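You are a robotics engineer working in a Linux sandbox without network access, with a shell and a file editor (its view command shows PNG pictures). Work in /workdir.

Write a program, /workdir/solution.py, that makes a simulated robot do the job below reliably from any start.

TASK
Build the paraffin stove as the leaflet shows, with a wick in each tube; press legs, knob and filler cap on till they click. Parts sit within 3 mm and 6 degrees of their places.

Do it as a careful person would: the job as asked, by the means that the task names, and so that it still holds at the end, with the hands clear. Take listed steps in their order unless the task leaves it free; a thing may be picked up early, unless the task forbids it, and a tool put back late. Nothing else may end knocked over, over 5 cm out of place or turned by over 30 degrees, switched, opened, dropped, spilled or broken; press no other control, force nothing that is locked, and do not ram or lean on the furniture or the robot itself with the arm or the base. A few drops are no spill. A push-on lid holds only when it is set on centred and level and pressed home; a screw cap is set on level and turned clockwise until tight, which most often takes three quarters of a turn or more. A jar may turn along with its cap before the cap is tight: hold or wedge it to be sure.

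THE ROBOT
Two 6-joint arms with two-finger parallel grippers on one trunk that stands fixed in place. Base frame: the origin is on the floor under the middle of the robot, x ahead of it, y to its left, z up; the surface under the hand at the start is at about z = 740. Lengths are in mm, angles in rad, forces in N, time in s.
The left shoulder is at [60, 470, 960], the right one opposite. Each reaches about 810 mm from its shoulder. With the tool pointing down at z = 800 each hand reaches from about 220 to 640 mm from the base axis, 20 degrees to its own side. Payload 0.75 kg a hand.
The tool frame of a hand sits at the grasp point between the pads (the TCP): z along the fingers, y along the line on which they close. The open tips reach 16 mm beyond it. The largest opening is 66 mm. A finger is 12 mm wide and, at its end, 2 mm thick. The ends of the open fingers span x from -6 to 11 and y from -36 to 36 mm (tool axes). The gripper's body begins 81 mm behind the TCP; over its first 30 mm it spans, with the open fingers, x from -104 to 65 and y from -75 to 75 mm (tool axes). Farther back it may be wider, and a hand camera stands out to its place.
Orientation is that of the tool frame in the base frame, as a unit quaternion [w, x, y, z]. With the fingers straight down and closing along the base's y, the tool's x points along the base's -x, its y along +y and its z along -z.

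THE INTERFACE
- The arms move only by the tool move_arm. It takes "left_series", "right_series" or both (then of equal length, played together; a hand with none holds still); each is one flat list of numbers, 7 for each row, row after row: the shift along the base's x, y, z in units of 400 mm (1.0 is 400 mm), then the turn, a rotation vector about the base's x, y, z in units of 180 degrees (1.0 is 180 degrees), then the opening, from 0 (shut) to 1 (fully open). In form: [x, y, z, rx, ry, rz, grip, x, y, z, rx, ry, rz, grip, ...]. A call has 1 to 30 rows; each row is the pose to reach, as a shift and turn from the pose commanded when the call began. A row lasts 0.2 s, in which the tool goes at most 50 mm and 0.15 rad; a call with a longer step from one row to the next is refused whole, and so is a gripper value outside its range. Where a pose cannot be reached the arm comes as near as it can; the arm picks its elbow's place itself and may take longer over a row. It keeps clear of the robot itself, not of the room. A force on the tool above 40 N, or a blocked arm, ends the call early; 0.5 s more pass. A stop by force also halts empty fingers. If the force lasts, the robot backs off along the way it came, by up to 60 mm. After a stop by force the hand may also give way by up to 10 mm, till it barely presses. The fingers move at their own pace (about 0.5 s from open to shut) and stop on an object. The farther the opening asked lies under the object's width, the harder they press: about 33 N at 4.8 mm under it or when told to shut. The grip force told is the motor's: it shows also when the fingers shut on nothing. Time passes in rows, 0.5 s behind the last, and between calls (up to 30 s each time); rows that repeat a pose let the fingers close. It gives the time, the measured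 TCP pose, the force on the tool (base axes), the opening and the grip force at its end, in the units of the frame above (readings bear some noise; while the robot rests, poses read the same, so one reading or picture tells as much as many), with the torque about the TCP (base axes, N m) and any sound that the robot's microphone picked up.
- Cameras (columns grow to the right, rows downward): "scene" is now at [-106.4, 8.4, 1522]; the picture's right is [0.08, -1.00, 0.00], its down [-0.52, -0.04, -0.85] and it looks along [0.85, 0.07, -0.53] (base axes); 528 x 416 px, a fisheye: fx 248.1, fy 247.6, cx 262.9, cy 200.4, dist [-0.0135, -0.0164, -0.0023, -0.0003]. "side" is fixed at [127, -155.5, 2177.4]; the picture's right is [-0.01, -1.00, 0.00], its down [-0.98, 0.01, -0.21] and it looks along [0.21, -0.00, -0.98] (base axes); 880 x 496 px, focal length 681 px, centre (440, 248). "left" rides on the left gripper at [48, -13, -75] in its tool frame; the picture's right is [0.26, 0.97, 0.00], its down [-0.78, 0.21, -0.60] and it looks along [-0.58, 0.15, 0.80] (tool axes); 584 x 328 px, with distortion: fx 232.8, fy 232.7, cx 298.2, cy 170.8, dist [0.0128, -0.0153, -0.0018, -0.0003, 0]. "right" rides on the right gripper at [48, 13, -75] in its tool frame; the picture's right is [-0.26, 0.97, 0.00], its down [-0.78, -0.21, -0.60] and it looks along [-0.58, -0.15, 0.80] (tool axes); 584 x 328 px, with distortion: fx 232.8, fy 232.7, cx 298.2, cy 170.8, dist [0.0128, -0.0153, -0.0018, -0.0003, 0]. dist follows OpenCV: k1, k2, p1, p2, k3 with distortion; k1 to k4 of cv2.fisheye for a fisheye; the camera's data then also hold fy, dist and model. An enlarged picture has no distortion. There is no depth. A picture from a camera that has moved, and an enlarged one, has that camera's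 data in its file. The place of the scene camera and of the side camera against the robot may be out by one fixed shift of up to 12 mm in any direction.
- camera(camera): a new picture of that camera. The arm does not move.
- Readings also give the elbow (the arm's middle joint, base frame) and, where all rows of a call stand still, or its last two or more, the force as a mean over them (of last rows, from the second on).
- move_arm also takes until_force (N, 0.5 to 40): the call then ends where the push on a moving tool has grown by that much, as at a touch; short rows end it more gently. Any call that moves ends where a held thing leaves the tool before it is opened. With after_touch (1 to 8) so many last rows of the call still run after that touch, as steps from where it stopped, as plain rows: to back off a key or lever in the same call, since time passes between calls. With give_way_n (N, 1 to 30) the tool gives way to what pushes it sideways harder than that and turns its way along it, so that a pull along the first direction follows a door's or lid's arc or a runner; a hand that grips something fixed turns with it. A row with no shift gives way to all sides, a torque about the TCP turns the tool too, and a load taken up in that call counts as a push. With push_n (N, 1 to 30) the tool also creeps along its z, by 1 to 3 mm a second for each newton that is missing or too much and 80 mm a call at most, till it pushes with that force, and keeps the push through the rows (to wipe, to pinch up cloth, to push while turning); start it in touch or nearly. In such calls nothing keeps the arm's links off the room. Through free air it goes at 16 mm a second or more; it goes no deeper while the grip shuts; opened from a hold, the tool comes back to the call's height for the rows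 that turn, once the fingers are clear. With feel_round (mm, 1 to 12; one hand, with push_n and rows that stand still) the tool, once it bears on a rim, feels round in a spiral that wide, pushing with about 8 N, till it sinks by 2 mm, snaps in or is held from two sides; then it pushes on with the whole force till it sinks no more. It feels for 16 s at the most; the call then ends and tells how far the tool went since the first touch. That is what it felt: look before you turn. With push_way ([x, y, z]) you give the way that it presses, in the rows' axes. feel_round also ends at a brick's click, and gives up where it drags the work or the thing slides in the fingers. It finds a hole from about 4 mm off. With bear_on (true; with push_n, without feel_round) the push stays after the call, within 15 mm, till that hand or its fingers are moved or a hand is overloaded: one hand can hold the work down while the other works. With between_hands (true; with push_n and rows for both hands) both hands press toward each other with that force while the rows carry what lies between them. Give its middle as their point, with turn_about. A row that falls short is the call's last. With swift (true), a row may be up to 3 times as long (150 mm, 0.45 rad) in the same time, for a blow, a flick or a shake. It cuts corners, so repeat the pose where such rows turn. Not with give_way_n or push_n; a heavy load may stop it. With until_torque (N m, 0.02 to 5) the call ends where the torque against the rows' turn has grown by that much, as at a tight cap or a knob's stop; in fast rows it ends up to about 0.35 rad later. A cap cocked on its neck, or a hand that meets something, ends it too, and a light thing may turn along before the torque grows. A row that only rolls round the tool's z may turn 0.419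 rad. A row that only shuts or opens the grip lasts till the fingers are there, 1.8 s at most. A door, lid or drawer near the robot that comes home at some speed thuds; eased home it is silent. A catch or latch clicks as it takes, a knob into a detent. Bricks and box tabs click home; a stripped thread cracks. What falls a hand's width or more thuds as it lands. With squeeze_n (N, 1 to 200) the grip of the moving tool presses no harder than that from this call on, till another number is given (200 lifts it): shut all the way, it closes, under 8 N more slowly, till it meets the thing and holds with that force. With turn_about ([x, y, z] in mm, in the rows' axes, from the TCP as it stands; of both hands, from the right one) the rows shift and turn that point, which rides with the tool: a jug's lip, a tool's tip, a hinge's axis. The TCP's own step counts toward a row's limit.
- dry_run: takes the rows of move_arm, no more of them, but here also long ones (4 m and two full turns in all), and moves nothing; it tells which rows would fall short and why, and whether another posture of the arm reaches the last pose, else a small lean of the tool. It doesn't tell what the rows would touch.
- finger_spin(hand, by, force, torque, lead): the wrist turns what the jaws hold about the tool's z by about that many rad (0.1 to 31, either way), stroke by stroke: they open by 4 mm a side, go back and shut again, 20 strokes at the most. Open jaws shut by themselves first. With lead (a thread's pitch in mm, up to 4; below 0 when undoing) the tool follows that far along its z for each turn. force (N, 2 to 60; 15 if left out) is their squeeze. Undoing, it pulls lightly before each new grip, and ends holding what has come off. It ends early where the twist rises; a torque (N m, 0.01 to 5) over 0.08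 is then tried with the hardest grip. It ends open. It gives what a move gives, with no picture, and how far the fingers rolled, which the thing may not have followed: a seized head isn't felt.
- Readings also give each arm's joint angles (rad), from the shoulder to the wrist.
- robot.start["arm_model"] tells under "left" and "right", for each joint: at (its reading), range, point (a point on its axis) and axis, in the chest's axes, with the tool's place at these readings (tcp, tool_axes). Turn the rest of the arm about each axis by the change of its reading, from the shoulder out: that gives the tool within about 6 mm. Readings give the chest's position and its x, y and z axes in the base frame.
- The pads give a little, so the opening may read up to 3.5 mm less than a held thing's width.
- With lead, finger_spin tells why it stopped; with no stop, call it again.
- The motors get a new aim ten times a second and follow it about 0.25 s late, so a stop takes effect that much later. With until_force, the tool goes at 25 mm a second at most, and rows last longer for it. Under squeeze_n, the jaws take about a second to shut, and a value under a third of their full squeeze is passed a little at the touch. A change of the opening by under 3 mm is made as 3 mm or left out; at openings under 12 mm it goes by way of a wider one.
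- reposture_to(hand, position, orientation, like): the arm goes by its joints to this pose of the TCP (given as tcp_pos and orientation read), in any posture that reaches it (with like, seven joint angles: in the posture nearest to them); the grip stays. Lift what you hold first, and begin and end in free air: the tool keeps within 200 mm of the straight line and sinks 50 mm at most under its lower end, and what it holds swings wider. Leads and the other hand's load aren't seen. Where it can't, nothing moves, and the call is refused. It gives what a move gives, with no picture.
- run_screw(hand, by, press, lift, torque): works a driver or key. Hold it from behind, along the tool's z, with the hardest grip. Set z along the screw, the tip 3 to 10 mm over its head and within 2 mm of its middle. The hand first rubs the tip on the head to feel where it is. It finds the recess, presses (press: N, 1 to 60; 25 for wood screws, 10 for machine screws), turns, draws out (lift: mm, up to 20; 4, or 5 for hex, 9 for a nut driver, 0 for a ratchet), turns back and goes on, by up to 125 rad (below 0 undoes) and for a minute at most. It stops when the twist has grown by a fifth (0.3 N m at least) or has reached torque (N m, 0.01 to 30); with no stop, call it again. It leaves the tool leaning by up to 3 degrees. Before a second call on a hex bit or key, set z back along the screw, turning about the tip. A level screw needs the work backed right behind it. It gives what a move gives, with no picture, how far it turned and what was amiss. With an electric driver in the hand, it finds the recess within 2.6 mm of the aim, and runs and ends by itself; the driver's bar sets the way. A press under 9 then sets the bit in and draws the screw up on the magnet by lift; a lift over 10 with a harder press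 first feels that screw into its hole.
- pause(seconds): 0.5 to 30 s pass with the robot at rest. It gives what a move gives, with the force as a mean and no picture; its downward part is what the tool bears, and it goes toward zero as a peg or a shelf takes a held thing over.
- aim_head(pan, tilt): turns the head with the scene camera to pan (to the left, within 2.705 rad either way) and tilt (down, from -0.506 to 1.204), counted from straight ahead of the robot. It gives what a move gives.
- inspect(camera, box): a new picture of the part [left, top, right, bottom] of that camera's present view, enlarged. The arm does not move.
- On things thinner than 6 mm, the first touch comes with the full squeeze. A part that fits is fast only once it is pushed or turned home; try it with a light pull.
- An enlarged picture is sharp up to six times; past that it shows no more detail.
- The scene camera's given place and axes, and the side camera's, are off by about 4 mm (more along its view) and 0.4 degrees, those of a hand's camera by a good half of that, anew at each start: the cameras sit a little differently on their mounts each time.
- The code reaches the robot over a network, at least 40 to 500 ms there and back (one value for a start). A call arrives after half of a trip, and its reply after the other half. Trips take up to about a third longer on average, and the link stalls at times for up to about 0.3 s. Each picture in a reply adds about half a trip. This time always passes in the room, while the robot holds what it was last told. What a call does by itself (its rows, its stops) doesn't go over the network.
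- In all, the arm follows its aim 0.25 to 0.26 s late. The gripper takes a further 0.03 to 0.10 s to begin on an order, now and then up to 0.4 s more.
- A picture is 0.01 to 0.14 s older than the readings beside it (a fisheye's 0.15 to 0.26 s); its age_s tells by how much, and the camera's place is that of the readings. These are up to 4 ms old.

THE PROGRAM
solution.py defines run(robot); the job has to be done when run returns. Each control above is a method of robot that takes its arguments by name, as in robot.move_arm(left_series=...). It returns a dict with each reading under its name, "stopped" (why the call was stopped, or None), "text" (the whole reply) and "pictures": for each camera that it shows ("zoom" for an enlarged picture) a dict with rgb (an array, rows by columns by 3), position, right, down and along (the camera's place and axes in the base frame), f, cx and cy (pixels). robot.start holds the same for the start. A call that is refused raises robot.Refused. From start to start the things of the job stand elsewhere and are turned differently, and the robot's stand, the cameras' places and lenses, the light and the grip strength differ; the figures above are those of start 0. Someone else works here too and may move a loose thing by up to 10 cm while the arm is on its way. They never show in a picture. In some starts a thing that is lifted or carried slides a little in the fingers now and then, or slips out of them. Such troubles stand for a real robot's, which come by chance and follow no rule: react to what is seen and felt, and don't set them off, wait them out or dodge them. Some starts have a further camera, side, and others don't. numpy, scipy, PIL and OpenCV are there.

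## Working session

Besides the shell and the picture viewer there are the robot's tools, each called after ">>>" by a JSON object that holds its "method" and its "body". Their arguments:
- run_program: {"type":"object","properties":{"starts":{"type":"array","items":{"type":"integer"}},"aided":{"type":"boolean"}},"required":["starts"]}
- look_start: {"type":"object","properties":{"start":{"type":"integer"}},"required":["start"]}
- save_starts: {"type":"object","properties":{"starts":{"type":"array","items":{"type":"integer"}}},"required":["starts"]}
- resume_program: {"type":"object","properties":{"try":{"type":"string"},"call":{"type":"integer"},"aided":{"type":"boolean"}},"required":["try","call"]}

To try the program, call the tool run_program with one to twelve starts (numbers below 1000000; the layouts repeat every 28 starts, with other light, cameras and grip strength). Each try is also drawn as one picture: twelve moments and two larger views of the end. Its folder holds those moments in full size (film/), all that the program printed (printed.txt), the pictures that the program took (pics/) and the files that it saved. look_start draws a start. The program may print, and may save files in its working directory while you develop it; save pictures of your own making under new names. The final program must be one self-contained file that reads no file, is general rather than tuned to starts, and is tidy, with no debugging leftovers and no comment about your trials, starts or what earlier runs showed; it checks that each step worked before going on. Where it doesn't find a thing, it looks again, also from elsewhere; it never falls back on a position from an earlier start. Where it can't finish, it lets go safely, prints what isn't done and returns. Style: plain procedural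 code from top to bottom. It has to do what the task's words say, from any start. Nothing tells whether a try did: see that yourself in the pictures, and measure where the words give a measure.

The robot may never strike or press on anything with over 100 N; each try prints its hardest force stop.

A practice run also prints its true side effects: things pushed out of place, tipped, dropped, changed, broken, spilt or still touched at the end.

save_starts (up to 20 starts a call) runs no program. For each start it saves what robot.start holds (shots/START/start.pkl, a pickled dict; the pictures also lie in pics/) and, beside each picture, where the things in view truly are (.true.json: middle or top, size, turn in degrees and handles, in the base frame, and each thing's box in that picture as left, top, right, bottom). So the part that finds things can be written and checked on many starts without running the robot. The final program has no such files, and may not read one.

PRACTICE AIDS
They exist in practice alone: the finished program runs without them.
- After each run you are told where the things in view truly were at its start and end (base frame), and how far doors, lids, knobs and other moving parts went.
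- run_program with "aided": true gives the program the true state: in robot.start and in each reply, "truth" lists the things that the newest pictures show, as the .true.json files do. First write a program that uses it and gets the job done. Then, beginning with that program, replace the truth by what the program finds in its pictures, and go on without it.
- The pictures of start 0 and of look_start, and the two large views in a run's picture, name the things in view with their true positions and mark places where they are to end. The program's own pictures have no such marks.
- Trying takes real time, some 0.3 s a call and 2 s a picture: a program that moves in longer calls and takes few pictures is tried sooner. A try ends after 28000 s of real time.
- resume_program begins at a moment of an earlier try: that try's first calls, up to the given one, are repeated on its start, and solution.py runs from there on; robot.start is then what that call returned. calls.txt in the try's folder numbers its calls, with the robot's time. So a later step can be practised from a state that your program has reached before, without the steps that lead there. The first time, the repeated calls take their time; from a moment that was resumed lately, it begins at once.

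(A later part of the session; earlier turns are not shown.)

```bash
cd /workdir; cat src/c_vision.py src/d_motion.py
```

```text
# ---------------------------------------------------------------- pictures

def picture_pose(p):
    T = shift(p['position'])
    T[:3, :3] = Rotation.from_matrix(np.array([p['right'], p['down'], p['along']], float).T).as_matrix()
    return T


def develop(p, arm):
    """A picture with its lens, its place and the arms as they stood."""
    pic = Record(rgb=np.asarray(p['rgb']), arm=arm, given=picture_pose(p), f=np.array([p['f'], p.get('fy', p['f'])]),
                 centre=np.array([p['cx'], p['cy']]), lens=p.get('model'), dist=p.get('dist'), fields={},
                 doubt=0.4 if arm else 1.5)
    if arm:
        arm.q = settle_reading(arm, arm.q, pic.given @ inv(arm.given_mount), 0.1)
        pic.q = arm.q
    pic.stance = [(a, a.q, a.width) for a in WORLD.arms]
    return pic


def snap(arm, box=None):
    """A new picture from a hand's camera or, with no arm given, from the scene camera."""
    name = arm.side if arm else 'scene'
    if box is None:
        return develop(WORLD.robot.camera(camera=name)['pictures'][name], arm)
    return develop(WORLD.robot.inspect(camera=name, box=[int(b) for b in box])['pictures']['zoom'], arm)


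def camera_pose(pic):
    return tool_pose(pic.arm, pic.q) @ pic.arm.mount if pic.arm else WORLD.scene_fix @ pic.given


def pixels(pic, points, camera=None):
    p = carry(inv(camera_pose(pic) if camera is None else camera), points)
    flat = p[..., :2] / np.maximum(p[..., 2:], 1e-3)
    r = np.minimum(norm(flat), 50)[..., None] + 1e-9
    if pic.lens == 'fisheye':
        a = np.arctan(r)
        flat = unit(flat) * a * np.polyval([*pic.dist[::-1], 1], a * a)
    elif pic.lens:
        k1, k2, p1, p2, k3 = pic.dist
        r2, x, y = np.minimum(r * r, 3.), flat[..., :1], flat[..., 1:]
        skew = np.concatenate([2 * p1 * x * y + p2 * (r2 + 2 * x * x), p1 * (r2 + 2 * y * y) + 2 * p2 * x * y], -1)
        flat = flat * np.polyval([k3, k2, k1, 1], r2) + skew * (r2 < 3)
    return pic.centre + pic.f * flat


def in_frame(pic, uv, border=3):
    return ((uv > border) & (uv < np.array(pic.rgb.shape[1::-1]) - 1 - border)).all(-1)


def zoom(arm, points, margin):
    """An enlarged picture that shows the points with so many mm around them."""
    whole = arm.whole if arm else WORLD.scene
    camera = tool_pose(arm) @ arm.mount if arm else camera_pose(whole)
    around = np.vstack([np.eye(3), -np.eye(3)]) * margin
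    uv = pixels(whole, (np.reshape(points, (-1, 1, 3)) + around).reshape(-1, 3), camera)
    size = np.array(whole.rgb.shape[1::-1], float)
    low, high = np.clip(uv.min(0), 0, size), np.clip(uv.max(0), 0, size)
    shape = size if arm else np.full(2, size[0])
    half = np.minimum(shape * max(((high - low) / shape).max(), 1 / 6), size) / 2
    if arm and half[0] > 0.4 * size[0]:
        return snap(arm)
    middle = np.clip((low + high) / 2, half, size - half)
    return snap(arm, np.r_[middle - half, middle + half].round())


def sample(image, uv):
    flat = np.clip(uv, -9, 9999).reshape(-1, 2).astype(np.float32)
    grid = np.resize(flat, (len(flat) // 1000 + 1, 1000, 2))
    values = cv2.remap(image, grid, None, cv2.INTER_LINEAR)
    return values.reshape(-1, *image.shape[2:])[:len(flat)].reshape(uv.shape[:-1] + image.shape[2:])


def edge_field(pic, blur):
    """Thin edges as vectors of twice their angle, spread over so many pixels."""
    if 'thin' not in pic.fields:
        tone = cv2.GaussianBlur(np.sqrt(pic.rgb.astype(np.float32) + 4), (0, 0), 0.9)
        gx, gy = cv2.Sobel(tone, -1, 1, 0) / 8, cv2.Sobel(tone, -1, 0, 1) / 8
        z = ((gx + 1j * gy) ** 2).sum(2)
        strength, angle = np.abs(z).astype(np.float32), np.angle(z) / 2
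        here = np.dstack(np.meshgrid(np.arange(z.shape[1]), np.arange(z.shape[0])))
        step = np.dstack([np.cos(angle), np.sin(angle)])
        crest = (strength >= sample(strength, here + step)) & (strength >= sample(strength, here - step))
        pic.grain = 3 * np.sqrt(np.percentile(strength, 35)) + 0.04
        z = z * crest / (strength + pic.grain ** 2)
        pic.fields.update(tone=tone, thin=np.dstack([z.real, z.imag]).astype(np.float32))
    if blur not in pic.fields:
        pic.fields[blur] = cv2.GaussianBlur(pic.fields['thin'], (0, 0), blur) * np.float32(2.5 * blur)
    return pic.fields[blur]


def edge_score(pic, uv, normals, blur):
    doubled = np.stack([normals[..., 0] ** 2 - normals[..., 1] ** 2, 2 * normals[..., 0] * normals[..., 1]], -1)
    return np.clip((sample(edge_field(pic, blur), uv) * doubled).sum(-1), -0.3, 1)


def outline(shape, eye, spacing):
    """Points on the model's edges with their directions, for an eye in the model's frame."""
    points, ways = [], []
    lines = list(shape.lines)
    for r, z, x, y in shape.rings:
        a = np.linspace(0, 2 * np.pi, int(np.clip(2 * np.pi * r / spacing, 6, 22 + r)), endpoint=False)
        points.append(polar(r, a, z) + [x, y, 0])
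        ways.append(polar(1, a + np.pi / 2))
    for r, low, high, x, y in shape.sides:
        d = eye[:2] - [x, y]
        for a in np.arctan2(d[1], d[0]) + np.array([1, -1]) * np.arccos(min(1, r / (norm(d) + 1e-6))):
            lines.append(polar(r, a, np.array([low, high])) + [x, y, 0])
    for a, b in lines:
        n = int(np.clip(norm(b - a) / spacing, 2, 40))
        points.append(a + np.outer((np.arange(n) + .5) / n, b - a))
        ways.append(np.tile(unit(b - a), (n, 1)))
    return np.vstack(points), np.vstack(ways)


def robot_balls(stance):
    balls = [arm_balls(arm, q, width) for arm, q, width in stance]
    return np.vstack([b[0] for b in balls]), np.concatenate([b[1] for b in balls])


def sightings(shape, T, pic, others):
    """The edge points that the picture should show, and how they move in it with the model's pose."""
    camera, pivot = camera_pose(pic), carry(T, shape.middle)
    eye = camera[:3, 3]
    scale = pic.f[0] / max(norm(pivot - eye), 50)
    points, ways = outline(shape, carry(inv(T), eye), 5 / scale)
    points, ways = carry(T, points), ways @ T[:3, :3].T
    keep = in_frame(pic, pixels(pic, points, camera)) & (np.abs((ways * unit(points - eye)).sum(1)) < 0.97)
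    if others is not None:
        keep &= ~blocked(points, eye, pack([(shape, T)])) & ~blocked(points, eye, others)
        keep &= ~shaded(points, eye, *robot_balls(pic.stance))
    points, ways = points[keep], ways[keep]
    uv = pixels(pic, points, camera)
    slope = np.stack([pixels(pic, points + 0.01 * e, camera) - uv for e in np.eye(3)], -1) * 100
    along = unit((slope @ ways[..., None])[..., 0])
    J = np.concatenate([slope, np.cross((points - pivot)[:, None], slope)], -1)
    return Record(pic=pic, uv=uv, normals=along[:, ::-1] * [1, -1], J=J, scale=scale, slip=pic.doubt * scale)


def slack(shifts, turns, point=None, axes=np.eye(3)):
    """How unsure a pose is: mm along and degrees about the axes, turning about the point or the model's middle."""
    return [(np.broadcast_to(shifts, 3), np.broadcast_to(turns, 3) * DEG, point, axes)]


def spread(slacks, pivot):
    columns = []
    for shifts, turns, point, axes in slacks:
        lever = np.zeros(3) if point is None else pivot - point
        columns += [np.r_[a * s, 0, 0, 0] for a, s in zip(axes.T, shifts)]
        columns += [np.r_[np.cross(a, lever), a] * t for a, t in zip(axes.T, turns)]
    return np.linalg.cholesky(np.transpose(columns) @ np.array(columns) + np.diag([1e-6] * 3 + [1e-10] * 3))


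def stacked(seen, L):
    """Pixel shifts for all unknowns: the pose, and a small shift of each picture."""
    for i, s in enumerate(seen):
        s.A = np.concatenate([s.J @ L, np.zeros((len(s.uv), 2, 2 * len(seen)))], -1)
        s.A[:, :, 6 + 2 * i:8 + 2 * i] = s.slip * np.eye(2)
    return np.vstack([(s.A * s.normals[..., None]).sum(1) for s in seen])


def climb(seen, L, start):
    """Random search from many guesses, on ever sharper edges, for the pose that suits the pictures best."""
    across = stacked(seen, L)
    metric, stride = across.T @ across / len(across), len(across) // 260 + 1

    def merit(x, blur):
        total = [edge_score(s.pic, s.uv[::stride] + np.tensordot(x, s.A[::stride], (-1, -1)), s.normals[::stride], blur)
                 for s in seen]
        return np.concatenate(total, -1).mean(-1) - 0.004 * (x * x).sum(-1)

    wander = np.sqrt(np.trace(metric))
    blurs = [b for b in (12, 6, 3, 1.5) if b < max(wander / 3.5, 3.1)]
    x = np.vstack([start, 1.2 * RNG.normal(size=(1500, len(start)))])
    x = x[np.r_[0, np.argsort(-merit(x, blurs[0]))[:31]]]
    for blur in blurs:
        step = np.linalg.cholesky(np.linalg.inv(metric / (0.6 * blur) ** 2 + 5 * np.eye(len(start))))
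        for size in (1, 1, 0.7, 0.7, 0.4):
            tries = x[:, None] + size * RNG.normal(size=(len(x), 14, len(start))) @ step.T
            tries[:, 0] = x
            merits = merit(tries, blur)
            x = tries[np.arange(len(x)), merits.argmax(1)]
        x = x[np.argsort(-merits.max(1))[:max(8, len(x) * 2 // 3)]]
    return x[0]


def nearest_edges(s, uv, reach):
    """For each point the way along its normal to the best edge nearby, and a weight."""
    edge_field(s.pic, 1.5)
    steps = np.arange(-reach - 1, reach + 1.01, 0.5)
    line = uv[:, None] + steps[:, None] * s.normals[:, None]
    tone = sum(sample(s.pic.fields['tone'], line + k * s.normals[:, None, ::-1] * [1, -1]) for k in (-1.5, 0, 1.5)) / 3
    g = norm(tone[:, 2:] - tone[:, :-2])
    left, mid, right = g[:, :-2], g[:, 1:-1], g[:, 2:]
    merit = mid * (mid >= left) * (mid >= right) * np.exp(-(steps[2:-2] / reach) ** 2 * 1.5)
    pick = np.arange(len(uv)), merit.argmax(1)
    bend = np.minimum(left[pick] - 2 * mid[pick] + right[pick], -1e-6)
    way = steps[2:-2][pick[1]] + 0.5 * np.clip(0.5 * (left[pick] - right[pick]) / bend, -1, 1)
    return way, (merit[pick] > 0) * mid[pick] ** 2 / (mid[pick] ** 2 + s.pic.grain ** 2) * in_frame(s.pic, uv)


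def fit(shape, guess, slacks, pics, others):
    """The model's pose by the pictures, with a score from 0 to 1 for how well its edges are borne out."""
    pivot = carry(guess, shape.middle)
    L = spread(slacks, pivot)
    x, T = np.zeros(6 + 2 * len(pics)), guess
    for reach in (None, None, 3, 2, 2):
        seen = [sightings(shape, T, pic, others) for pic in pics]
        if sum(len(s.uv) for s in seen) < 10:
            return Record(pose=guess, score=0., count=0, seen=seen)
        across = stacked(seen, L)
        for s in seen:
            s.uv = s.uv - s.A[..., :6] @ x[:6]
        if reach is None:
            x = climb(seen, L, x)
        else:
            found = [nearest_edges(s, s.uv + s.A @ x, reach) for s in seen]
            goal = across @ x + np.concatenate([f[0] for f in found])
            noise = np.concatenate([np.full(len(s.uv), np.hypot(0.5, 0.12 * s.scale)) for s in seen])
            for _ in range(6):
                weight = np.concatenate([f[1] for f in found]) / (noise ** 2 + (across @ x - goal) ** 2) / 3
                info = across.T @ (across * weight[:, None])
                x = np.linalg.solve(info + np.eye(len(x)), across.T @ (weight * goal))
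        T = twist(L @ x[:6], pivot) @ guess
    scores = np.concatenate([edge_score(s.pic, s.uv + s.A @ x, s.normals, 1.5) for s in seen])
    return Record(pose=T, score=scores.mean(), count=len(scores), seen=seen, x=x, stray=norm(x[:6]),
                  cover=L @ np.linalg.inv(info + np.eye(len(x)))[:6, :6] @ L.T)


# ---------------------------------------------------------------- moving

def settle_reading(arm, q, T, turn_noise, joint_noise=20.):
    """Joint angles that agree best with the angles q and the tool pose T (noise in mrad)."""
    weight = np.array([10.] * 3 + [1000 / turn_noise] * 3)
    A = np.vstack([jacobian(arm, q) * weight[:, None], np.eye(6) * 1000 / joint_noise])
    best = q
    for _ in range(2):
        miss = np.r_[gap(T, links(arm, best)[2]) * weight, (q - best) * 1000 / joint_noise]
        best = best + np.linalg.lstsq(A, miss, rcond=None)[0]
    return best


def read_pose(reply, side):
    T = shift(reply[side + '_tcp_pos'])
    T[:3, :3] = Rotation.from_quat(np.roll(reply[side + '_orientation'], -1)).as_matrix()
    return T


def take(reply):
    """Notes what a reply tells about the arms."""
    for arm in WORLD.arms:
        q = np.array(reply[arm.side + '_joint angles'])[JOINTS] * arm.signs
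        arm.q = settle_reading(arm, q, read_pose(reply, arm.side), 1.1, 0.6)
        arm.width = float(reply[arm.side + '_grip_width'])
    WORLD.sounds += [f'{key} {reply[key]}' for key in reply if 'sound' in key or 'click' in key]
    return reply


def make_arm(side, start):
    hand = 1 if side == 'left' else -1
    told = start['arm_model'][side]
    tool = shift(start[side + '_tcp_pos'])
    tool[:3, :3] = Rotation.from_matrix(np.transpose(told['tool_axes'])).as_matrix()
    mount = inv(tool) @ picture_pose(start['pictures'][side])
    arm = Record(side=side, signs=np.array([-hand, 1, 1, -hand, 1, -hand]), base=np.eye(4), offset=np.zeros(6),
                 shoulder=np.array(told['point'][1]) + np.round(start['chest position']), given_mount=mount,
                 mount=mount, width=66., grip=1., load=None, calibrated=False,
                 rest=np.array([-0.1 * hand, -0.5, 1.9, 0, 1.2, 0]))
    arm.q = np.array(told['at'])[JOINTS] * arm.signs
    arm.aim = arm.q
    arm.drag = np.array([[0, 0, 4, 0], [-1, -17, 4, 15], [-1, -3, 6, 6], [0, 0, 8, 2], [0, -2, 6, 1], [0, 0, 7, 0]], float)
    arm.drag_cover = np.array([np.diag(np.square(s)) for s in
                               ([2, 0, 2, 0], [3, 9, 3, 5], [3, 4, 3, 3], [2, 3, 4, 2], [2, 3, 2, 2], [2, 0, 4, 0])], float)
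    return arm


def other(arm):
    return WORLD.arms[arm is WORLD.arms[0]]


def drag_terms(arm, q, way):
    """A joint rests off its aim by a sag and, along the way it came, by friction; both grow with its load."""
    _, fore, tool = links(arm, q + 1e-4 * np.eye(7, 6, -1))
    height = 0.8 * fore[:, 2, 3] + 0.9 * carry(tool, -HAND * UP)[:, 2] + 0.6 * carry(tool, -120 * UP)[:, 2]
    load = (height[0] - height[1:]) * 1e4 / [1, 900, 450, 48, 48, 1]
    return np.stack([np.ones(6), load, way, way * np.abs(load)], 1)


def aim_for(arm, q, way=np.zeros(6)):
    return q + (drag_terms(arm, q, way) * arm.drag).sum(1) / 1000


def learn_drag(arm, before, goal, way):
    """Corrects sag and friction by where the joints came to rest."""
    terms, miss = drag_terms(arm, goal, way), (goal - arm.q) * 1000
    wander = 0.05 + min(3, 6 * np.abs(goal - before).max())
    for j in np.nonzero(np.abs(way) > 0.99)[0]:
        cover = arm.drag_cover[j] + np.diag([wander, 0, wander, 0])
        gain = cover @ terms[j] / (terms[j] @ cover @ terms[j] + 0.5)
        arm.drag[j] += gain * np.clip(miss[j], -12, 12)
        arm.drag_cover[j] = cover - np.outer(gain, terms[j] @ cover)


def reposture(arm, aim):
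    T = links(arm, aim)[2]
    like = np.insert(aim * arm.signs, 2, 0.)
    reply = take(WORLD.robot.reposture_to(hand=arm.side, position=T[:3, 3].tolist(), like=like.tolist(),
                                          orientation=np.roll(Rotation.from_matrix(T[:3, :3]).as_quat(), 1).tolist()))
    arm.aim = None if reply['stopped'] else aim
    return reply


def play(arm, aims, **options):
    """Sends joint aims as rows. After a stop the last commanded pose is unknown and is first set anew."""
    if arm.aim is None:
        reposture(arm, aim_for(arm, arm.q))
    if arm.aim is None:
        raise Trouble(f'the {arm.side} arm is held fast')
    start = links(arm, arm.aim)[2]
    rows = [np.r_[gap(T, start) / ([400] * 3 + [np.pi] * 3), arm.grip] for T in links(arm, np.array(aims))[2]]
    reply = take(WORLD.robot.move_arm(**{arm.side + '_series': np.ravel(rows).tolist()}, **options))
    arm.aim = None if reply['stopped'] or 'out of reach' in reply['text'] else aims[-1]
    return reply


def straight(A, B, steps):
    way = gap(B, A)
    return np.array([twist(way * (i + 1) / steps, A[:3, 3]) @ A for i in range(steps)])


def glide(arm, goal, pace=18., free=True, extra=0.):
    """Moves the tool straight to the goal, so many mm a row, and makes up for the joints' friction."""
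    before, here = arm.q, tool_pose(arm)
    way = gap(goal, here)
    steps = int(np.clip(max(norm(way[:3]) / pace, norm(way[3:]) / 0.07) + 1, 1, 27))
    path = solve(arm, straight(here, goal, steps))
    moves = np.diff(np.vstack([before, path]), axis=0)
    if np.abs(moves).max() > 0.3 or not reachable(path, -0.08).all():
        raise Trouble(f'the {arm.side} arm cannot follow the way')
    ways = np.clip(moves * steps / 0.0007, -1, 1)
    aims = [aim_for(arm, q, w) + extra for q, w in zip(path, ways)]
    reply = play(arm, aims + [aims[-1], aim_for(arm, path[-1]) + extra])
    if free and not reply['stopped']:
        learn_drag(arm, before, path[-1], ways[-1])
    return reply


def go(arm, goal, within=0.6, point=PAD):
    """Moves straight through free air till the point, given in the tool frame, is where it should be."""
    for _ in range(6):
        miss = gap(goal, tool_pose(arm), point)
        if norm(miss[:3]) < within and norm(miss[3:]) < 0.012 * within:
            break
        if glide(arm, goal)['stopped']:
            break
    return norm(gap(goal, tool_pose(arm), point)[:3])


def set_grip(arm, width):
    """Opens the fingers to so many mm; 0 shuts them hard."""
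    arm.grip = float(np.clip(width / 66, 0, 1))
    play(arm, [aim_for(arm, arm.q)] * 5)
    return arm.width


def clearance(arm, q, solids, load=None, width=None, alone=False):
    """The least distance of the arm and its load from the room, its own base and the other arm."""
    centres, radii = arm_balls(arm, q, width, load)
    keep = np.arange(len(radii)) != len(FINGERS) + len(GRIPPER) + 17
    centres, radii = centres[..., keep, :], radii[keep]
    least = (distance(centres, solids) - radii).min(-1)
    hand = slice(len(FINGERS) + len(GRIPPER) + 2)
    least = np.minimum(least, (norm(centres[..., hand, :2] - arm.shoulder[:2]) - radii[hand]).min(-1) - 70)
    least = np.minimum(least, np.minimum(720 - np.abs(centres[..., 1]).max(-1), centres[..., hand, 0].min(-1) - 60))
    return least if alone else np.minimum(least, apart(arm, centres, radii) - 20)


def apart(arm, centres, radii):
    theirs, their_radii = arm_balls(other(arm), other(arm).q)
    squares = (centres ** 2).sum(-1)[..., None] + (theirs ** 2).sum(-1) - 2 * centres @ theirs.T
    return (np.sqrt(np.maximum(squares, 0)) - their_radii - radii[:, None]).min((-1, -2))


def load_of(arm):
    return carry(arm.load.hold, arm.load.shape.beads) if arm.load else None


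def route(arm, goal):
    """Postures that lead to the goal well clear of everything: straight there, or with the arm raised."""
    solids, load = room(arm.load), load_of(arm)
    wanted = 35 if arm.calibrated else 70
    ends = np.array([arm.q, goal])
    spare = clearance(arm, ends, solids, load) - 3
    lever = np.array([600, 650, 450, 150, 250, 100])

    def clear(a, b):
        path = np.linspace(a, b, int(norm((b - a) * lever) / 25) + 3)
        need = np.minimum(wanted, (spare + 0.15 * norm((path[:, None] - ends) * lever)).min(1))
        return (clearance(arm, path, solids, load) > need).all()

    if clear(*ends):
        return [goal]
    for attempt in range(150):
        lift = RNG.uniform(0.05, min(0.2 + 0.05 * attempt, 0.9), (2, 1)) * [0, -1, 0, 0, 0, 0]
        a, b = np.clip(ends + lift + RNG.normal(0, min(0.01 * attempt, 0.45), (2, 6)), LOWEST, HIGHEST)
        if clear(ends[0], a) and clear(b, goal) and clear(a, b):
            return [a, b, goal]
    return None


def travel(arm, goal):
    """Takes the arm to a posture by its joints; the other arm makes way if need be."""
    corners = route(arm, goal)
    if corners is None and not other(arm).load and norm(other(arm).q - other(arm).rest) > 0.3:
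        park(other(arm), insist=False)
        corners = route(arm, goal)
    if corners is None:
        raise Trouble(f'the {arm.side} arm finds no clear way')
    for corner in corners:
        hops = int(np.abs((corner - arm.q) * [1, 1, 1, .6, .8, .4]).max() / 0.9) + 1
        for q in np.linspace(arm.q, corner, hops + 1)[1:]:
            hop(arm, q)


def hop(arm, q, splits=2):
    try:
        reply = reposture(arm, aim_for(arm, q, 0.8 * np.clip((q - arm.q) / 0.02, -1, 1)))
    except WORLD.robot.Refused:
        if not splits:
            raise Trouble(f'the {arm.side} arm refuses its way')
        hop(arm, (arm.q + q) / 2, splits - 1)
        return hop(arm, q, splits - 1)
    if np.abs(arm.q - q).max() > 0.12:
        raise Trouble(f"the {arm.side} arm was held up: {reply['stopped']}")


def steady(arm):
    """Takes the strain off the joints, so that they stop creeping."""
    play(arm, [aim_for(arm, arm.q)] * 2)


def park(arm, insist=True):
    if norm(arm.q - arm.rest) > 0.15 and (insist or route(arm, arm.rest)):
        travel(arm, arm.rest)


def heading(azimuth, tilt, roll=0.):
    """Axes whose z leans from straight down towards the azimuth."""
    return spin(2, azimuth) @ spin(1, np.pi - np.asarray(tilt)) @ spin(2, roll)


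def lookouts(arm, target, reach, tilts, azimuths=(-np.pi, np.pi), count=1500, spare=35):
    """Free postures in which the hand's camera looks at the target from the given distances and directions."""
    turn = heading(RNG.uniform(*azimuths, count), RNG.uniform(*tilts, count), RNG.uniform(-np.pi, np.pi, count))
    cameras = shift(target) @ turn @ shift(0, 0, -RNG.uniform(*reach, count)) @ spin(0, -0.25)
    q = np.vstack([solve(arm, cameras @ inv(arm.mount), bend) for bend in (1, -1)])
    q = q[reachable(q, 0.05) & (np.abs(q[:, 3]) < 2.0)][:400]
    return q[clearance(arm, q, room(arm.load), load_of(arm)) > spare] if len(q) else q
```

```bash
cd /workdir; cat src/e_calib.py src/f_find.py src/dbg.py dev/e1.py t_view.py
```

```text
# ---------------------------------------------------------------- calibration

FINGER_EDGES = [[(9.8, 33, 16), (-0.9, 33, 16)], [(-0.9, 33, 16), (-19.4, 38.2, -35)], [(8.5, 37.6, 15), (19.4, 58.4, -37)]]
OPEN_FINGERS = model([tube(0, 1, 0, 1)], lines=np.vstack([FINGER_EDGES, np.multiply(FINGER_EDGES, [1, -1, 1])]))


def find_mount(arm, pic):
    """How the camera sits on the hand, by the outline of the open fingers."""
    tool = tool_pose(arm, pic.q)
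    pic.doubt = 0.
    seen = fit(OPEN_FINGERS, tool, slack([1.7, 1.7, 3], 0.2, camera_pose(pic)[:3, 3], tool[:3, :3]), [pic], None)
    pic.doubt = 0.4
    arm.mount_slack = np.array([0.3] * 3 + [0.15 * DEG] * 3) if seen.score > 0.5 else np.array([2.] * 3 + [0.2 * DEG] * 3)
    arm.mount = arm.mount_guess = inv(seen.pose) @ camera_pose(pic) if seen.score > 0.5 else arm.mount
    return seen


def adjust():
    """Fits the arms' bases, joint zeros and camera mounts, and the tank's place, to all views of the tank."""
    arm_slack = np.r_[[5.] * 3, [0.5 * DEG] * 3, np.array([1, 1, 1, 2.5, 2.5, 2.5]) * DEG]
    first = WORLD.tank_guess

    def misses(x):
        for arm, y in zip(WORLD.arms, x[4:].reshape(2, 18)):
            y = y * np.r_[arm_slack, arm.mount_slack]
            arm.base, arm.offset = twist(y[:6], arm.shoulder), y[6:12]
            arm.mount = arm.mount_guess @ twist(y[12:])
        WORLD.tank.pose = twist(np.r_[x[:3] * 15, 0, 0, x[3] * 5 * DEG], first[:3, 3]) @ first
        out = [v.weight @ gap(tool_pose(v.arm, v.q) @ v.arm.mount @ v.tank, WORLD.tank.pose, TANK.middle)
               for v in WORLD.views]
        return np.concatenate([r / (1 + (r @ r) / 60) ** 0.25 for r in out] + [x])

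    WORLD.errors = least_squares(misses, WORLD.errors, max_nfev=12).x
    return norm(misses(WORLD.errors)[:6 * len(WORLD.views)].reshape(-1, 6))


def note_view(pic, seen):
    camera, pivot = camera_pose(pic), carry(seen.pose, TANK.middle)
    floor = spread(slack(0.15, 0.08) + slack(0.1, 0.04, camera[:3, 3]), pivot)
    weight = inv(np.linalg.cholesky(seen.cover + floor @ floor.T))
    WORLD.views.append(Record(arm=pic.arm, q=pic.q, tank=inv(camera) @ seen.pose, weight=weight))


def calibrate(arm):
    """Looks at the tank from many postures and learns where the hand truly is."""
    tank = WORLD.tank
    lever = np.array([2, 2, 2, 1, 1.5, 0.6])
    taken = []
    for attempt in range(16):
        target = carry(tank.pose, [0, 0, 105])
        options = lookouts(arm, target, (190, 300), (15 * DEG, 62 * DEG), spare=75 if len(taken) < 3 else 45)
        if not len(options):
            continue
        novelty = np.min([norm((options - q) * lever) for q in taken], 0) if taken else 0
        travel(arm, options[np.argmax(novelty - 0.35 * norm((options - arm.q) * lever))])
        steady(arm)
        pic = snap(arm) if len(taken) < 3 else zoom(arm, target, 100)
        doubt = 1 / (1 + len(taken))
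        wrist = carry(tool_pose(arm), -HAND * UP)
        pic.doubt = 0.
        seen = fit(TANK, tank.pose, slack(2 + 7 * doubt, 1 + doubt) + slack(0, 2.3 * doubt, wrist), [pic], room(tank))
        if seen.score > 0.42 and seen.count > 120:
            taken.append(arm.q)
            note_view(pic, seen)
            misfit = adjust()
        if len(taken) == 9:
            break
    if len(taken) < 6 or np.median(misfit[-len(taken):]) > 5:
        raise Trouble(f'the {arm.side} arm could not be calibrated')
    arm.calibrated = True


# ---------------------------------------------------------------- finding things

def add_thing(name, shape, pose=None):
    WORLD.things.append(Record(name=name, shape=shape, pose=pose, arm=None, hold=None, done=False))
    return WORLD.things[-1]


def sweep(shape, stance, pic, area, others, most):
    """Likely places of the model in the area (x0, x1, y0, y1), standing as in the given pose."""
    eye = camera_pose(pic)[:3, 3]
    cell = 0.1 * (eye[2] - stance[2, 3])
    found = []
    for x in np.arange(area[0] + cell / 2, area[1] + cell / 2, cell):
        for y in np.arange(area[2] + cell / 2, area[3] + cell / 2, cell):
            T = shift(x, y, 0) @ stance
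            if not in_frame(pic, pixels(pic, carry(T, shape.middle)), -20):
                continue
            s = sightings(shape, T, pic, others)
            if len(s.uv) < 10:
                continue
            blur, stride = (3 if shape.radius * s.scale > 20 else 1.5), len(s.uv) // 90 + 1
            steps = np.arange(-cell / 2, cell / 2, blur / s.scale)
            moves = np.dstack(np.meshgrid(steps, steps)).reshape(-1, 2)
            uv = s.uv[::stride] + np.tensordot(moves, s.J[::stride, :, :2], (-1, -1))
            merit = edge_score(pic, uv, s.normals[::stride], blur).mean(-1) * len(s.uv) / (len(s.uv) + 15)
            found += [(merit[i], shift(*moves[i], 0) @ T) for i in np.argsort(-merit)[:40]]
    return distinct(found, max(8, 0.3 * shape.radius), most)


def distinct(found, spacing, most):
    best = []
    for merit, T in sorted(found, key=lambda f: -f[0]):
        if len(best) < most and all(norm(T[:2, 3] - B[:2, 3]) > spacing for _, B in best):
            best.append((merit, T))
    return best


def find_tank():
    """The tank and its board, by the scene camera."""
    table = 752.
    pic = zoom(None, [[330, -330, table], [330, 330, table], [680, -330, table], [680, 330, table]], 10)
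    best = []
    for _, T in sweep(TANK, shift(0, 0, table), pic, (380, 680, -320, 320), room(), 3):
        close = zoom(None, carry(T, TANK.middle), 140)
        for turn in np.arange(-30, 31, 15) * DEG:
            best.append(fit(TANK, T @ spin(2, turn), slack(6, [0.3, 0.3, 5]), [close], room()))
        seen = max(best, key=lambda s: s.score)
        if seen.score > 0.45:
            return seen
    raise Trouble('the tank was not found')


def begin(robot):
    WORLD.robot = robot
    WORLD.arms = [make_arm(side, robot.start) for side in ('left', 'right')]
    for arm in WORLD.arms:
        arm.whole = develop(robot.start['pictures'][arm.side], arm)
        find_mount(arm, arm.whole)
    for arm in WORLD.arms:
        hop(arm, np.r_[arm.q[0], arm.rest[1:3], arm.q[3:]])
        hop(arm, arm.rest)
    take(robot.aim_head(pan=0., tilt=0.9))
    WORLD.scene = snap(None)
    seen = find_tank()
    level = swing(seen.pose[:3, 2], UP, carry(seen.pose, TANK.middle)) @ seen.pose
    WORLD.tank = add_thing('tank', TANK, level)
    WORLD.board = add_thing('board', BOARD, level)
    WORLD.tank_guess, WORLD.errors = level, np.zeros(40)
    return seen


import pickle as _pk, time as _time, sys as _sys, traceback as _tb, os as _os
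np.set_printoptions(precision=2, suppress=True, linewidth=200)
DBG = Record(n=0, log=[], calls=0, t0=_time.time(), fits=[], truth={})
def say(*a):
    print(f'[{DBG.calls}]', *[round(float(v), 2) if isinstance(v, (float, np.floating)) else v for v in a])
def overlay(pic, items, s=1):
    im = (255 * (pic.rgb[:, :, ::-1] / 255.) ** 0.7).astype(np.uint8)
    im = cv2.resize(im, None, fx=s, fy=s, interpolation=cv2.INTER_CUBIC)
    for uv, col in items:
        for u in uv:
            if np.abs(u).max() < 5000: cv2.circle(im, tuple(np.round(((u + .5) * s - .5) * 16).astype(int)), 9, col, -1, cv2.LINE_AA, 4)
    return im[::-1, ::-1].copy() if pic.arm else im
def shape_name(shape): return [k for k, v in globals().items() if v is shape][0]
class Spy:
    def __init__(self, robot): self.r = robot; self.start = robot.start; self.Refused = robot.Refused
    def __getattr__(self, name):
        def f(**kw):
            r = getattr(self.r, name)(**kw); DBG.calls += 1
            for t in r.get('truth') or []: DBG.truth[(t['name'], round(t['centre'][0] / 20), round(t['centre'][1] / 20))] = t
            DBG.log.append((name, kw, {k: v for k, v in r.items() if k not in ('pictures', 'truth')})); DBG.last = r
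            if r.get('stopped'): say('STOPPED', name, r['stopped'])
            return r
        return f
def slim(o):
    d = {k: v for k, v in vars(o).items() if k not in ('fields', 'arm', 'stance', 'rgb')}
    d['arm'] = o.arm.side if o.arm else None; d['stance'] = [(q, w) for _, q, w in o.stance]; d['camera'] = camera_pose(o)
    return d
_develop = develop
def develop(p, arm):
    pic = _develop(p, arm); pic.id = DBG.calls
    return pic
def keep(pic, name):
    _pk.dump(dict(slim(pic), rgb=pic.rgb), open(name + '.pic', 'wb'))
def save_state(name):
    robot = WORLD.robot; WORLD.robot = None
    for p in [WORLD.scene] + [a.whole for a in WORLD.arms]: p.fields = {}
    shapes = [t.shape for t in WORLD.things]
    for t in WORLD.things: t.shape = shape_name(t.shape) if any(v is t.shape for v in globals().values()) else t.shape
    _pk.dump(WORLD, open(f'{name}.state', 'wb')); WORLD.robot = robot
    for t, s in zip(WORLD.things, shapes): t.shape = s
    say('state', name)
def load_state(path, robot=None):
    vars(WORLD).update(vars(_pk.load(open(path, 'rb')))); WORLD.robot = robot
    for t in WORLD.things:
        if isinstance(t.shape, str): t.shape = globals()[t.shape]
def load_pic(path):
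    d = _pk.load(open(path, 'rb')); d['arm'] = {a.side: a for a in WORLD.arms}.get(d['arm']); d['fields'] = {}
    d['stance'] = [(a, q, w) for a, (q, w) in zip(WORLD.arms, d['stance'])]
    return Record(**d)
_fit = fit
def fit(shape, guess, slacks, pics, others):
    r = _fit(shape, guess, slacks, pics, others)
    if DBG.__dict__.get('quiet'): return r
    nm = shape_name(shape); DBG.n += 1
    d = gap(r.pose, guess, shape.middle)
    say(f'  fit{DBG.n}', nm, [p.id for p in pics], f'sc {r.score:.2f} n {r.count}', d[:3], d[3:] / DEG)
    if WORLD.robot:
        for p in pics:
            if not _os.path.exists(f'p{p.id}.pic'): keep(p, f'p{p.id}')
        DBG.fits.append(dict(n=DBG.n, shape=nm, guess=guess, slacks=slacks, pics=[p.id for p in pics], others=others, pose=r.pose, score=r.score,
                             uv=[s.uv + s.A @ r.x if r.count else s.uv for s in r.seen]))
    return r
def guarded(job, robot):
    try: job(Spy(robot))
    except Exception: print(_tb.format_exc()[-1500:])
    _pk.dump((DBG.log, DBG.fits, DBG.truth), open('log.pkl', 'wb'))
    say('real time', _time.time() - DBG.t0)
def job(robot):
    begin(robot)
    say('tank', WORLD.tank.pose[:3, 3])
    for arm in WORLD.arms:
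        calibrate(arm); park(arm)
        say(arm.side, 'off', arm.offset / DEG, 'base', gap(arm.base, np.eye(4), arm.shoulder) * [1, 1, 1, 57, 57, 57], 'mount', gap(arm.mount, arm.mount_guess)[:3])
    say('misfit', adjust(), WORLD.tank.pose[:3, 3])
    save_state('cal')
    DBG.ctl = []
    _learn = learn_drag
    for arm, az in zip(WORLD.arms, (-0.8, 0.8)):
        T = shift(carry(WORLD.tank.pose, [-40, 0, 300])) @ heading(az, 55 * DEG)
        travel(arm, solve(arm, T, 1))
        for k in range(12):
            d = [np.zeros(3), [0, 0, -30], [0, 0, -10], RNG.normal(0, 1.5, 3), RNG.normal(0, 1.5, 3), [0, 0, 40]][k % 6]
            T = shift(d) @ T; errs = []
            for it in range(3):
                q0 = arm.q; glide(arm, T); errs.append(gap(T, tool_pose(arm))[:3]); DBG.ctl.append((arm.side, q0, solve(arm, T), arm.q, arm.drag.copy()))
                if norm(errs[-1]) < 0.5: break
            take(robot.pause(seconds=3)); say(np.round(d, 1), *errs, 'later', gap(T, tool_pose(arm)) * [1, 1, 1, 57, 57, 57])
        say(arm.drag.ravel()); park(arm)
    _pk.dump(DBG.ctl, open('ctl.pkl', 'wb'))
    say(_os.getcwd(), _os.path.exists('/workdir/kin.py'))
def run(robot): guarded(job, robot)
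import sys,pickle,numpy as np,cv2
d=sys.argv[1]; nc=int(sys.argv[2]); ims=[]
for n in sys.argv[3:]:
    try: im=pickle.load(open(f'{d}/{n}.pkl','rb'))[0]['rgb'][:,:,::-1].copy()
    except FileNotFoundError: im=cv2.imread(f'{d}/{n}')
    im=im[::-1,::-1].copy() if im.shape[0]==328 else im
    im=(255*(im/255.)**0.6).astype(np.uint8)
    cv2.putText(im,n,(5,20),0,0.6,(0,255,255),1); ims.append(im)
H=max(i.shape[0] for i in ims); W=max(i.shape[1] for i in ims)
ims=[cv2.copyMakeBorder(i,0,H-i.shape[0],0,W-i.shape[1],0) for i in ims]
while len(ims)%nc: ims.append(ims[0]*0)
cv2.imwrite('pics/a.png',np.vstack([np.hstack(ims[i:i+nc]) for i in range(0,len(ims),nc)]))
```

View /workdir/start0/pics/000_scene.png

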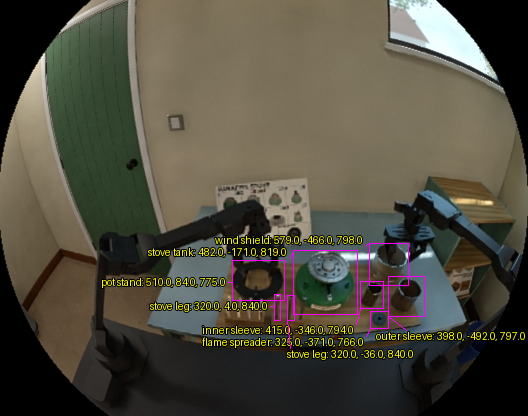

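```bash
cd /workdir; cat > t6.py <<'E'
import pickle,numpy as np
np.set_printoptions(precision=1,suppress=True,linewidth=200)
rec=pickle.load(open('runs/011_start11/rec.pkl','rb'))
q0=None
for tag,aim,q,r in rec:
    raw=np.array(r['left_joint angles'])
    if q0 is None: q0=raw; p0=np.array(r['left_tcp_pos']); print(r['text'])
    print(tag.ljust(7), (raw-q0)*1e3, np.array(r['left_tcp_pos'])-p0, np.array(r['left_orientation'])*1e3)
E
python3 t6.py
```

```text
time_s: 171.1
left_tcp_pos: [438.1, -22.5, 1090.1]
left_orientation: [0.431, 0.33, 0.813, -0.209]
left_wrist_force: [0.7, -2.9, 4.9]
left_ft_torque: [-0.31, -0.13, -0.1]
left_grip_width: 66.1
left_grip_force: 0.0
left_joint angles: [0.946, 0.335, 0.0, 1.321, -0.19, 0.499, 0.291]
left_elbow: [150.9, 344.9, 1224.0]
right_tcp_pos: [366.1, -438.5, 1130.0]
right_orientation: [0.264, -0.045, 0.963, 0.015]
right_wrist_force: [2.8, 0.7, -5.0]
right_ft_torque: [-0.06, -0.23, 0.01]
right_grip_width: 66.1
right_grip_force: 0.0
right_joint angles: [0.101, -0.494, 0.0, 1.899, 0.002, 1.204, 0.007]
right_elbow: [-29.0, -479.1, 1252.1]
chest position: [-0.1, 0.1, 960.0]
chest axes: [[1.0, 0.0, 0.0], [0.0, 1.0, 0.0], [0.0, 0.0, 1.0]]
head pan, tilt: [0.0, 0.902]
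stops so far: 1, the hardest at 40 N
repo    [0. 0. 0. 0. 0. 0. 0.] [0. 0. 0.] [ 431.  330.  813. -209.]
up      [-4.  0.  0.  4. -2.  0.  0.] [ 1.2  1.4 -1.9] [ 430.  330.  815. -206.]
up      [-4.  0.  0.  7. -7.  0.  0.] [ 0.9  2.2 -4.1] [ 429.  332.  815. -204.]
up      [-4.  2.  0.  9. -7.  0. -1.] [ 1.5  2.3 -6. ] [ 428.  333.  815. -203.]
up      [ -7.   4.   0.   9.   3.   5. -15.] [ 2.2  3.6 -8.1] [ 425.  334.  817. -200.]
up      [ -9.   5.   0.   9.   5.   7. -19.] [ 2.8  3.8 -9.9] [ 424.  336.  817. -199.]
up      [-11.   7.   0.   9.   5.   7. -20.] [ 3.7  4.9 -9.9] [ 424.  335.  818. -198.]
up      [-11.   7.   0.  11.   2.   7. -20.] [  3.9   5.2 -10.4] [ 424.  336.  817. -197.]
up      [-11.   7.   0.  11.   2.   9. -20.] [  4.3   5.4 -11. ] [ 423.  337.  818. -197.]
wait1   [-11.   7.   0.  12.   2.   7. -20.] [  4.2   5.4 -11.7] [ 423.  336.  818. -196.]
wait2   [-12.   9.   0.  14.   2.   7. -20.] [  4.3   5.7 -13.2] [ 423.  337.  818. -195.]
wait4   [-12.  11.   0.  16.   2.   7. -20.] [  4.6   5.8 -14.9] [ 421.  337.  819. -195.]
wait8   [-12.  12.   0.  18.   2.   7. -20.] [  5.    6.2 -17. ] [ 420.  337.  820. -193.]
wait16  [-14.  16.   0.  18.   2.   7. -20.] [  5.5   6.1 -19.2] [ 419.  338.  821. -192.]
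down    [ 44.  -7.   0. -33.  42. -36.  46.] [-22.7 -24.7  25. ] [ 437.  314.  801. -263.]
down    [ 44.  -9.   0. -36.  63. -45.  37.] [-24.4 -26.6  29.5] [ 438.  311.  799. -271.]
down    [ 45. -10.   0. -40.  64. -45.  37.] [-24.6 -27.   31.5] [ 439.  310.  798. -273.]
down    [ 49. -12.   0. -43.  57. -43.  49.] [-26.  -28.3  34.2] [ 440.  308.  797. -275.]
down    [ 51. -12.   0. -49.  68. -45.  41.] [-27.9 -29.7  36.6] [ 439.  310.  796. -280.]
down    [ 54. -17.   0. -49.  56. -49.  53.] [-28.9 -30.2  40.9] [ 444.  308.  793. -281.]
wait1   [ 54. -17.   0. -50.  54. -49.  53.] [-29.2 -30.1  42. ] [ 445.  308.  793. -281.]
wait2   [ 56. -19.   0. -50.  54. -49.  53.] [-29.4 -30.3  43.8] [ 446.  308.  792. -282.]
wait4   [ 56. -23.   0. -54.  57. -50.  53.] [-29.8 -30.5  46.8] [ 447.  306.  791. -285.]
wait8   [ 56. -26.   0. -56.  57. -50.  55.] [-30.3 -30.2  50. ] [ 449.  306.  789. -287.]
wait16  [ 56. -31.   0. -56.  57. -50.  55.] [-31.  -29.6  54. ] [ 451.  305.  788. -289.]
rows    [-2.  2.  0. -9.  5.  7. -5.] [ 0.4 -0.3  1.5] [ 430.  330.  814. -209.]
up      [-4.  2.  0.  4.  2.  4. -8.] [ 1.1  1.8 -4.2] [ 428.  333.  815. -204.]
up      [ -4.   2.   0.   5.  -2.   2. -10.] [ 1.4  2.1 -4.9] [ 428.  335.  815. -203.]
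up      [ -5.   4.   0.   9.  -2.   2. -10.] [ 1.4  2.3 -6.4] [ 427.  335.  815. -202.]
up      [ -5.   4.   0.  11.  -2.   2. -10.] [ 1.5  2.7 -7.2] [ 427.  335.  816. -201.]
up      [ -7.   4.   0.  11.  -2.   2. -15.] [ 2.2  3.3 -7.7] [ 427.  336.  815. -200.]
up      [-7.  5.  0. 12. -7.  9. -7.] [  2.7   4.7 -10.2] [ 424.  334.  818. -197.]
up      [ -9.   7.   0.  12.  -7.  11. -10.] [  3.2   5.  -11.9] [ 423.  336.  818. -195.]
up      [-11.   7.   0.  12.  -9.  11. -12.] [  4.6   5.9 -12.4] [ 423.  336.  819. -194.]
wait1   [-11.   9.   0.  12.  -9.  11. -12.] [  4.4   6.2 -13.3] [ 423.  336.  819. -193.]
wait2   [-11.   9.   0.  16.  -7.  11. -12.] [  4.6   6.3 -14.3] [ 422.  336.  820. -193.]
wait4   [-12.  11.   0.  18.  -7.   9. -12.] [  4.7   6.7 -15.7] [ 421.  336.  820. -192.]
wait8   [-12.  12.   0.  19.  -7.   9. -12.] [  5.1   6.8 -17.7] [ 420.  336.  821. -191.]
wait16  [-12.  16.   0.  19.  -7.   9. -12.] [  5.4   6.7 -19.7] [ 419.  337.  822. -191.]
down    [ 44.  -9.   0. -29.  42. -36.  49.] [-23.6 -24.3  25.1] [ 436.  312.  802. -264.]
down    [ 45. -10.   0. -33.  56. -47.  42.] [-24.8 -26.7  29.2] [ 438.  312.  798. -271.]
down    [ 47. -10.   0. -36.  54. -47.  49.] [-25.2 -27.1  30.5] [ 439.  309.  798. -273.]
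down    [ 49. -12.   0. -40.  68. -47.  39.] [-27.2 -28.4  33.7] [ 439.  310.  797. -277.]
down    [ 51. -16.   0. -42.  57. -50.  48.] [-27.2 -28.4  37.2] [ 442.  309.  795. -278.]
down    [ 54. -17.   0. -45.  59. -50.  53.] [-29.1 -30.2  39.7] [ 443.  308.  794. -282.]
wait1   [ 54. -17.   0. -47.  68. -52.  46.] [-29.9 -30.5  40.9] [ 443.  307.  793. -284.]
wait2   [ 54. -19.   0. -49.  68. -52.  46.] [-29.6 -30.4  43.3] [ 444.  307.  792. -285.]
wait4   [ 54. -23.   0. -52.  68. -52.  46.] [-29.6 -30.5  46. ] [ 446.  306.  790. -286.]
wait8   [ 54. -26.   0. -54.  68. -54.  46.] [-30.  -30.2  49.5] [ 448.  306.  789. -288.]
wait16  [ 54. -31.   0. -56.  68. -54.  46.] [-30.4 -29.4  53.7] [ 450.  305.  787. -291.]
```

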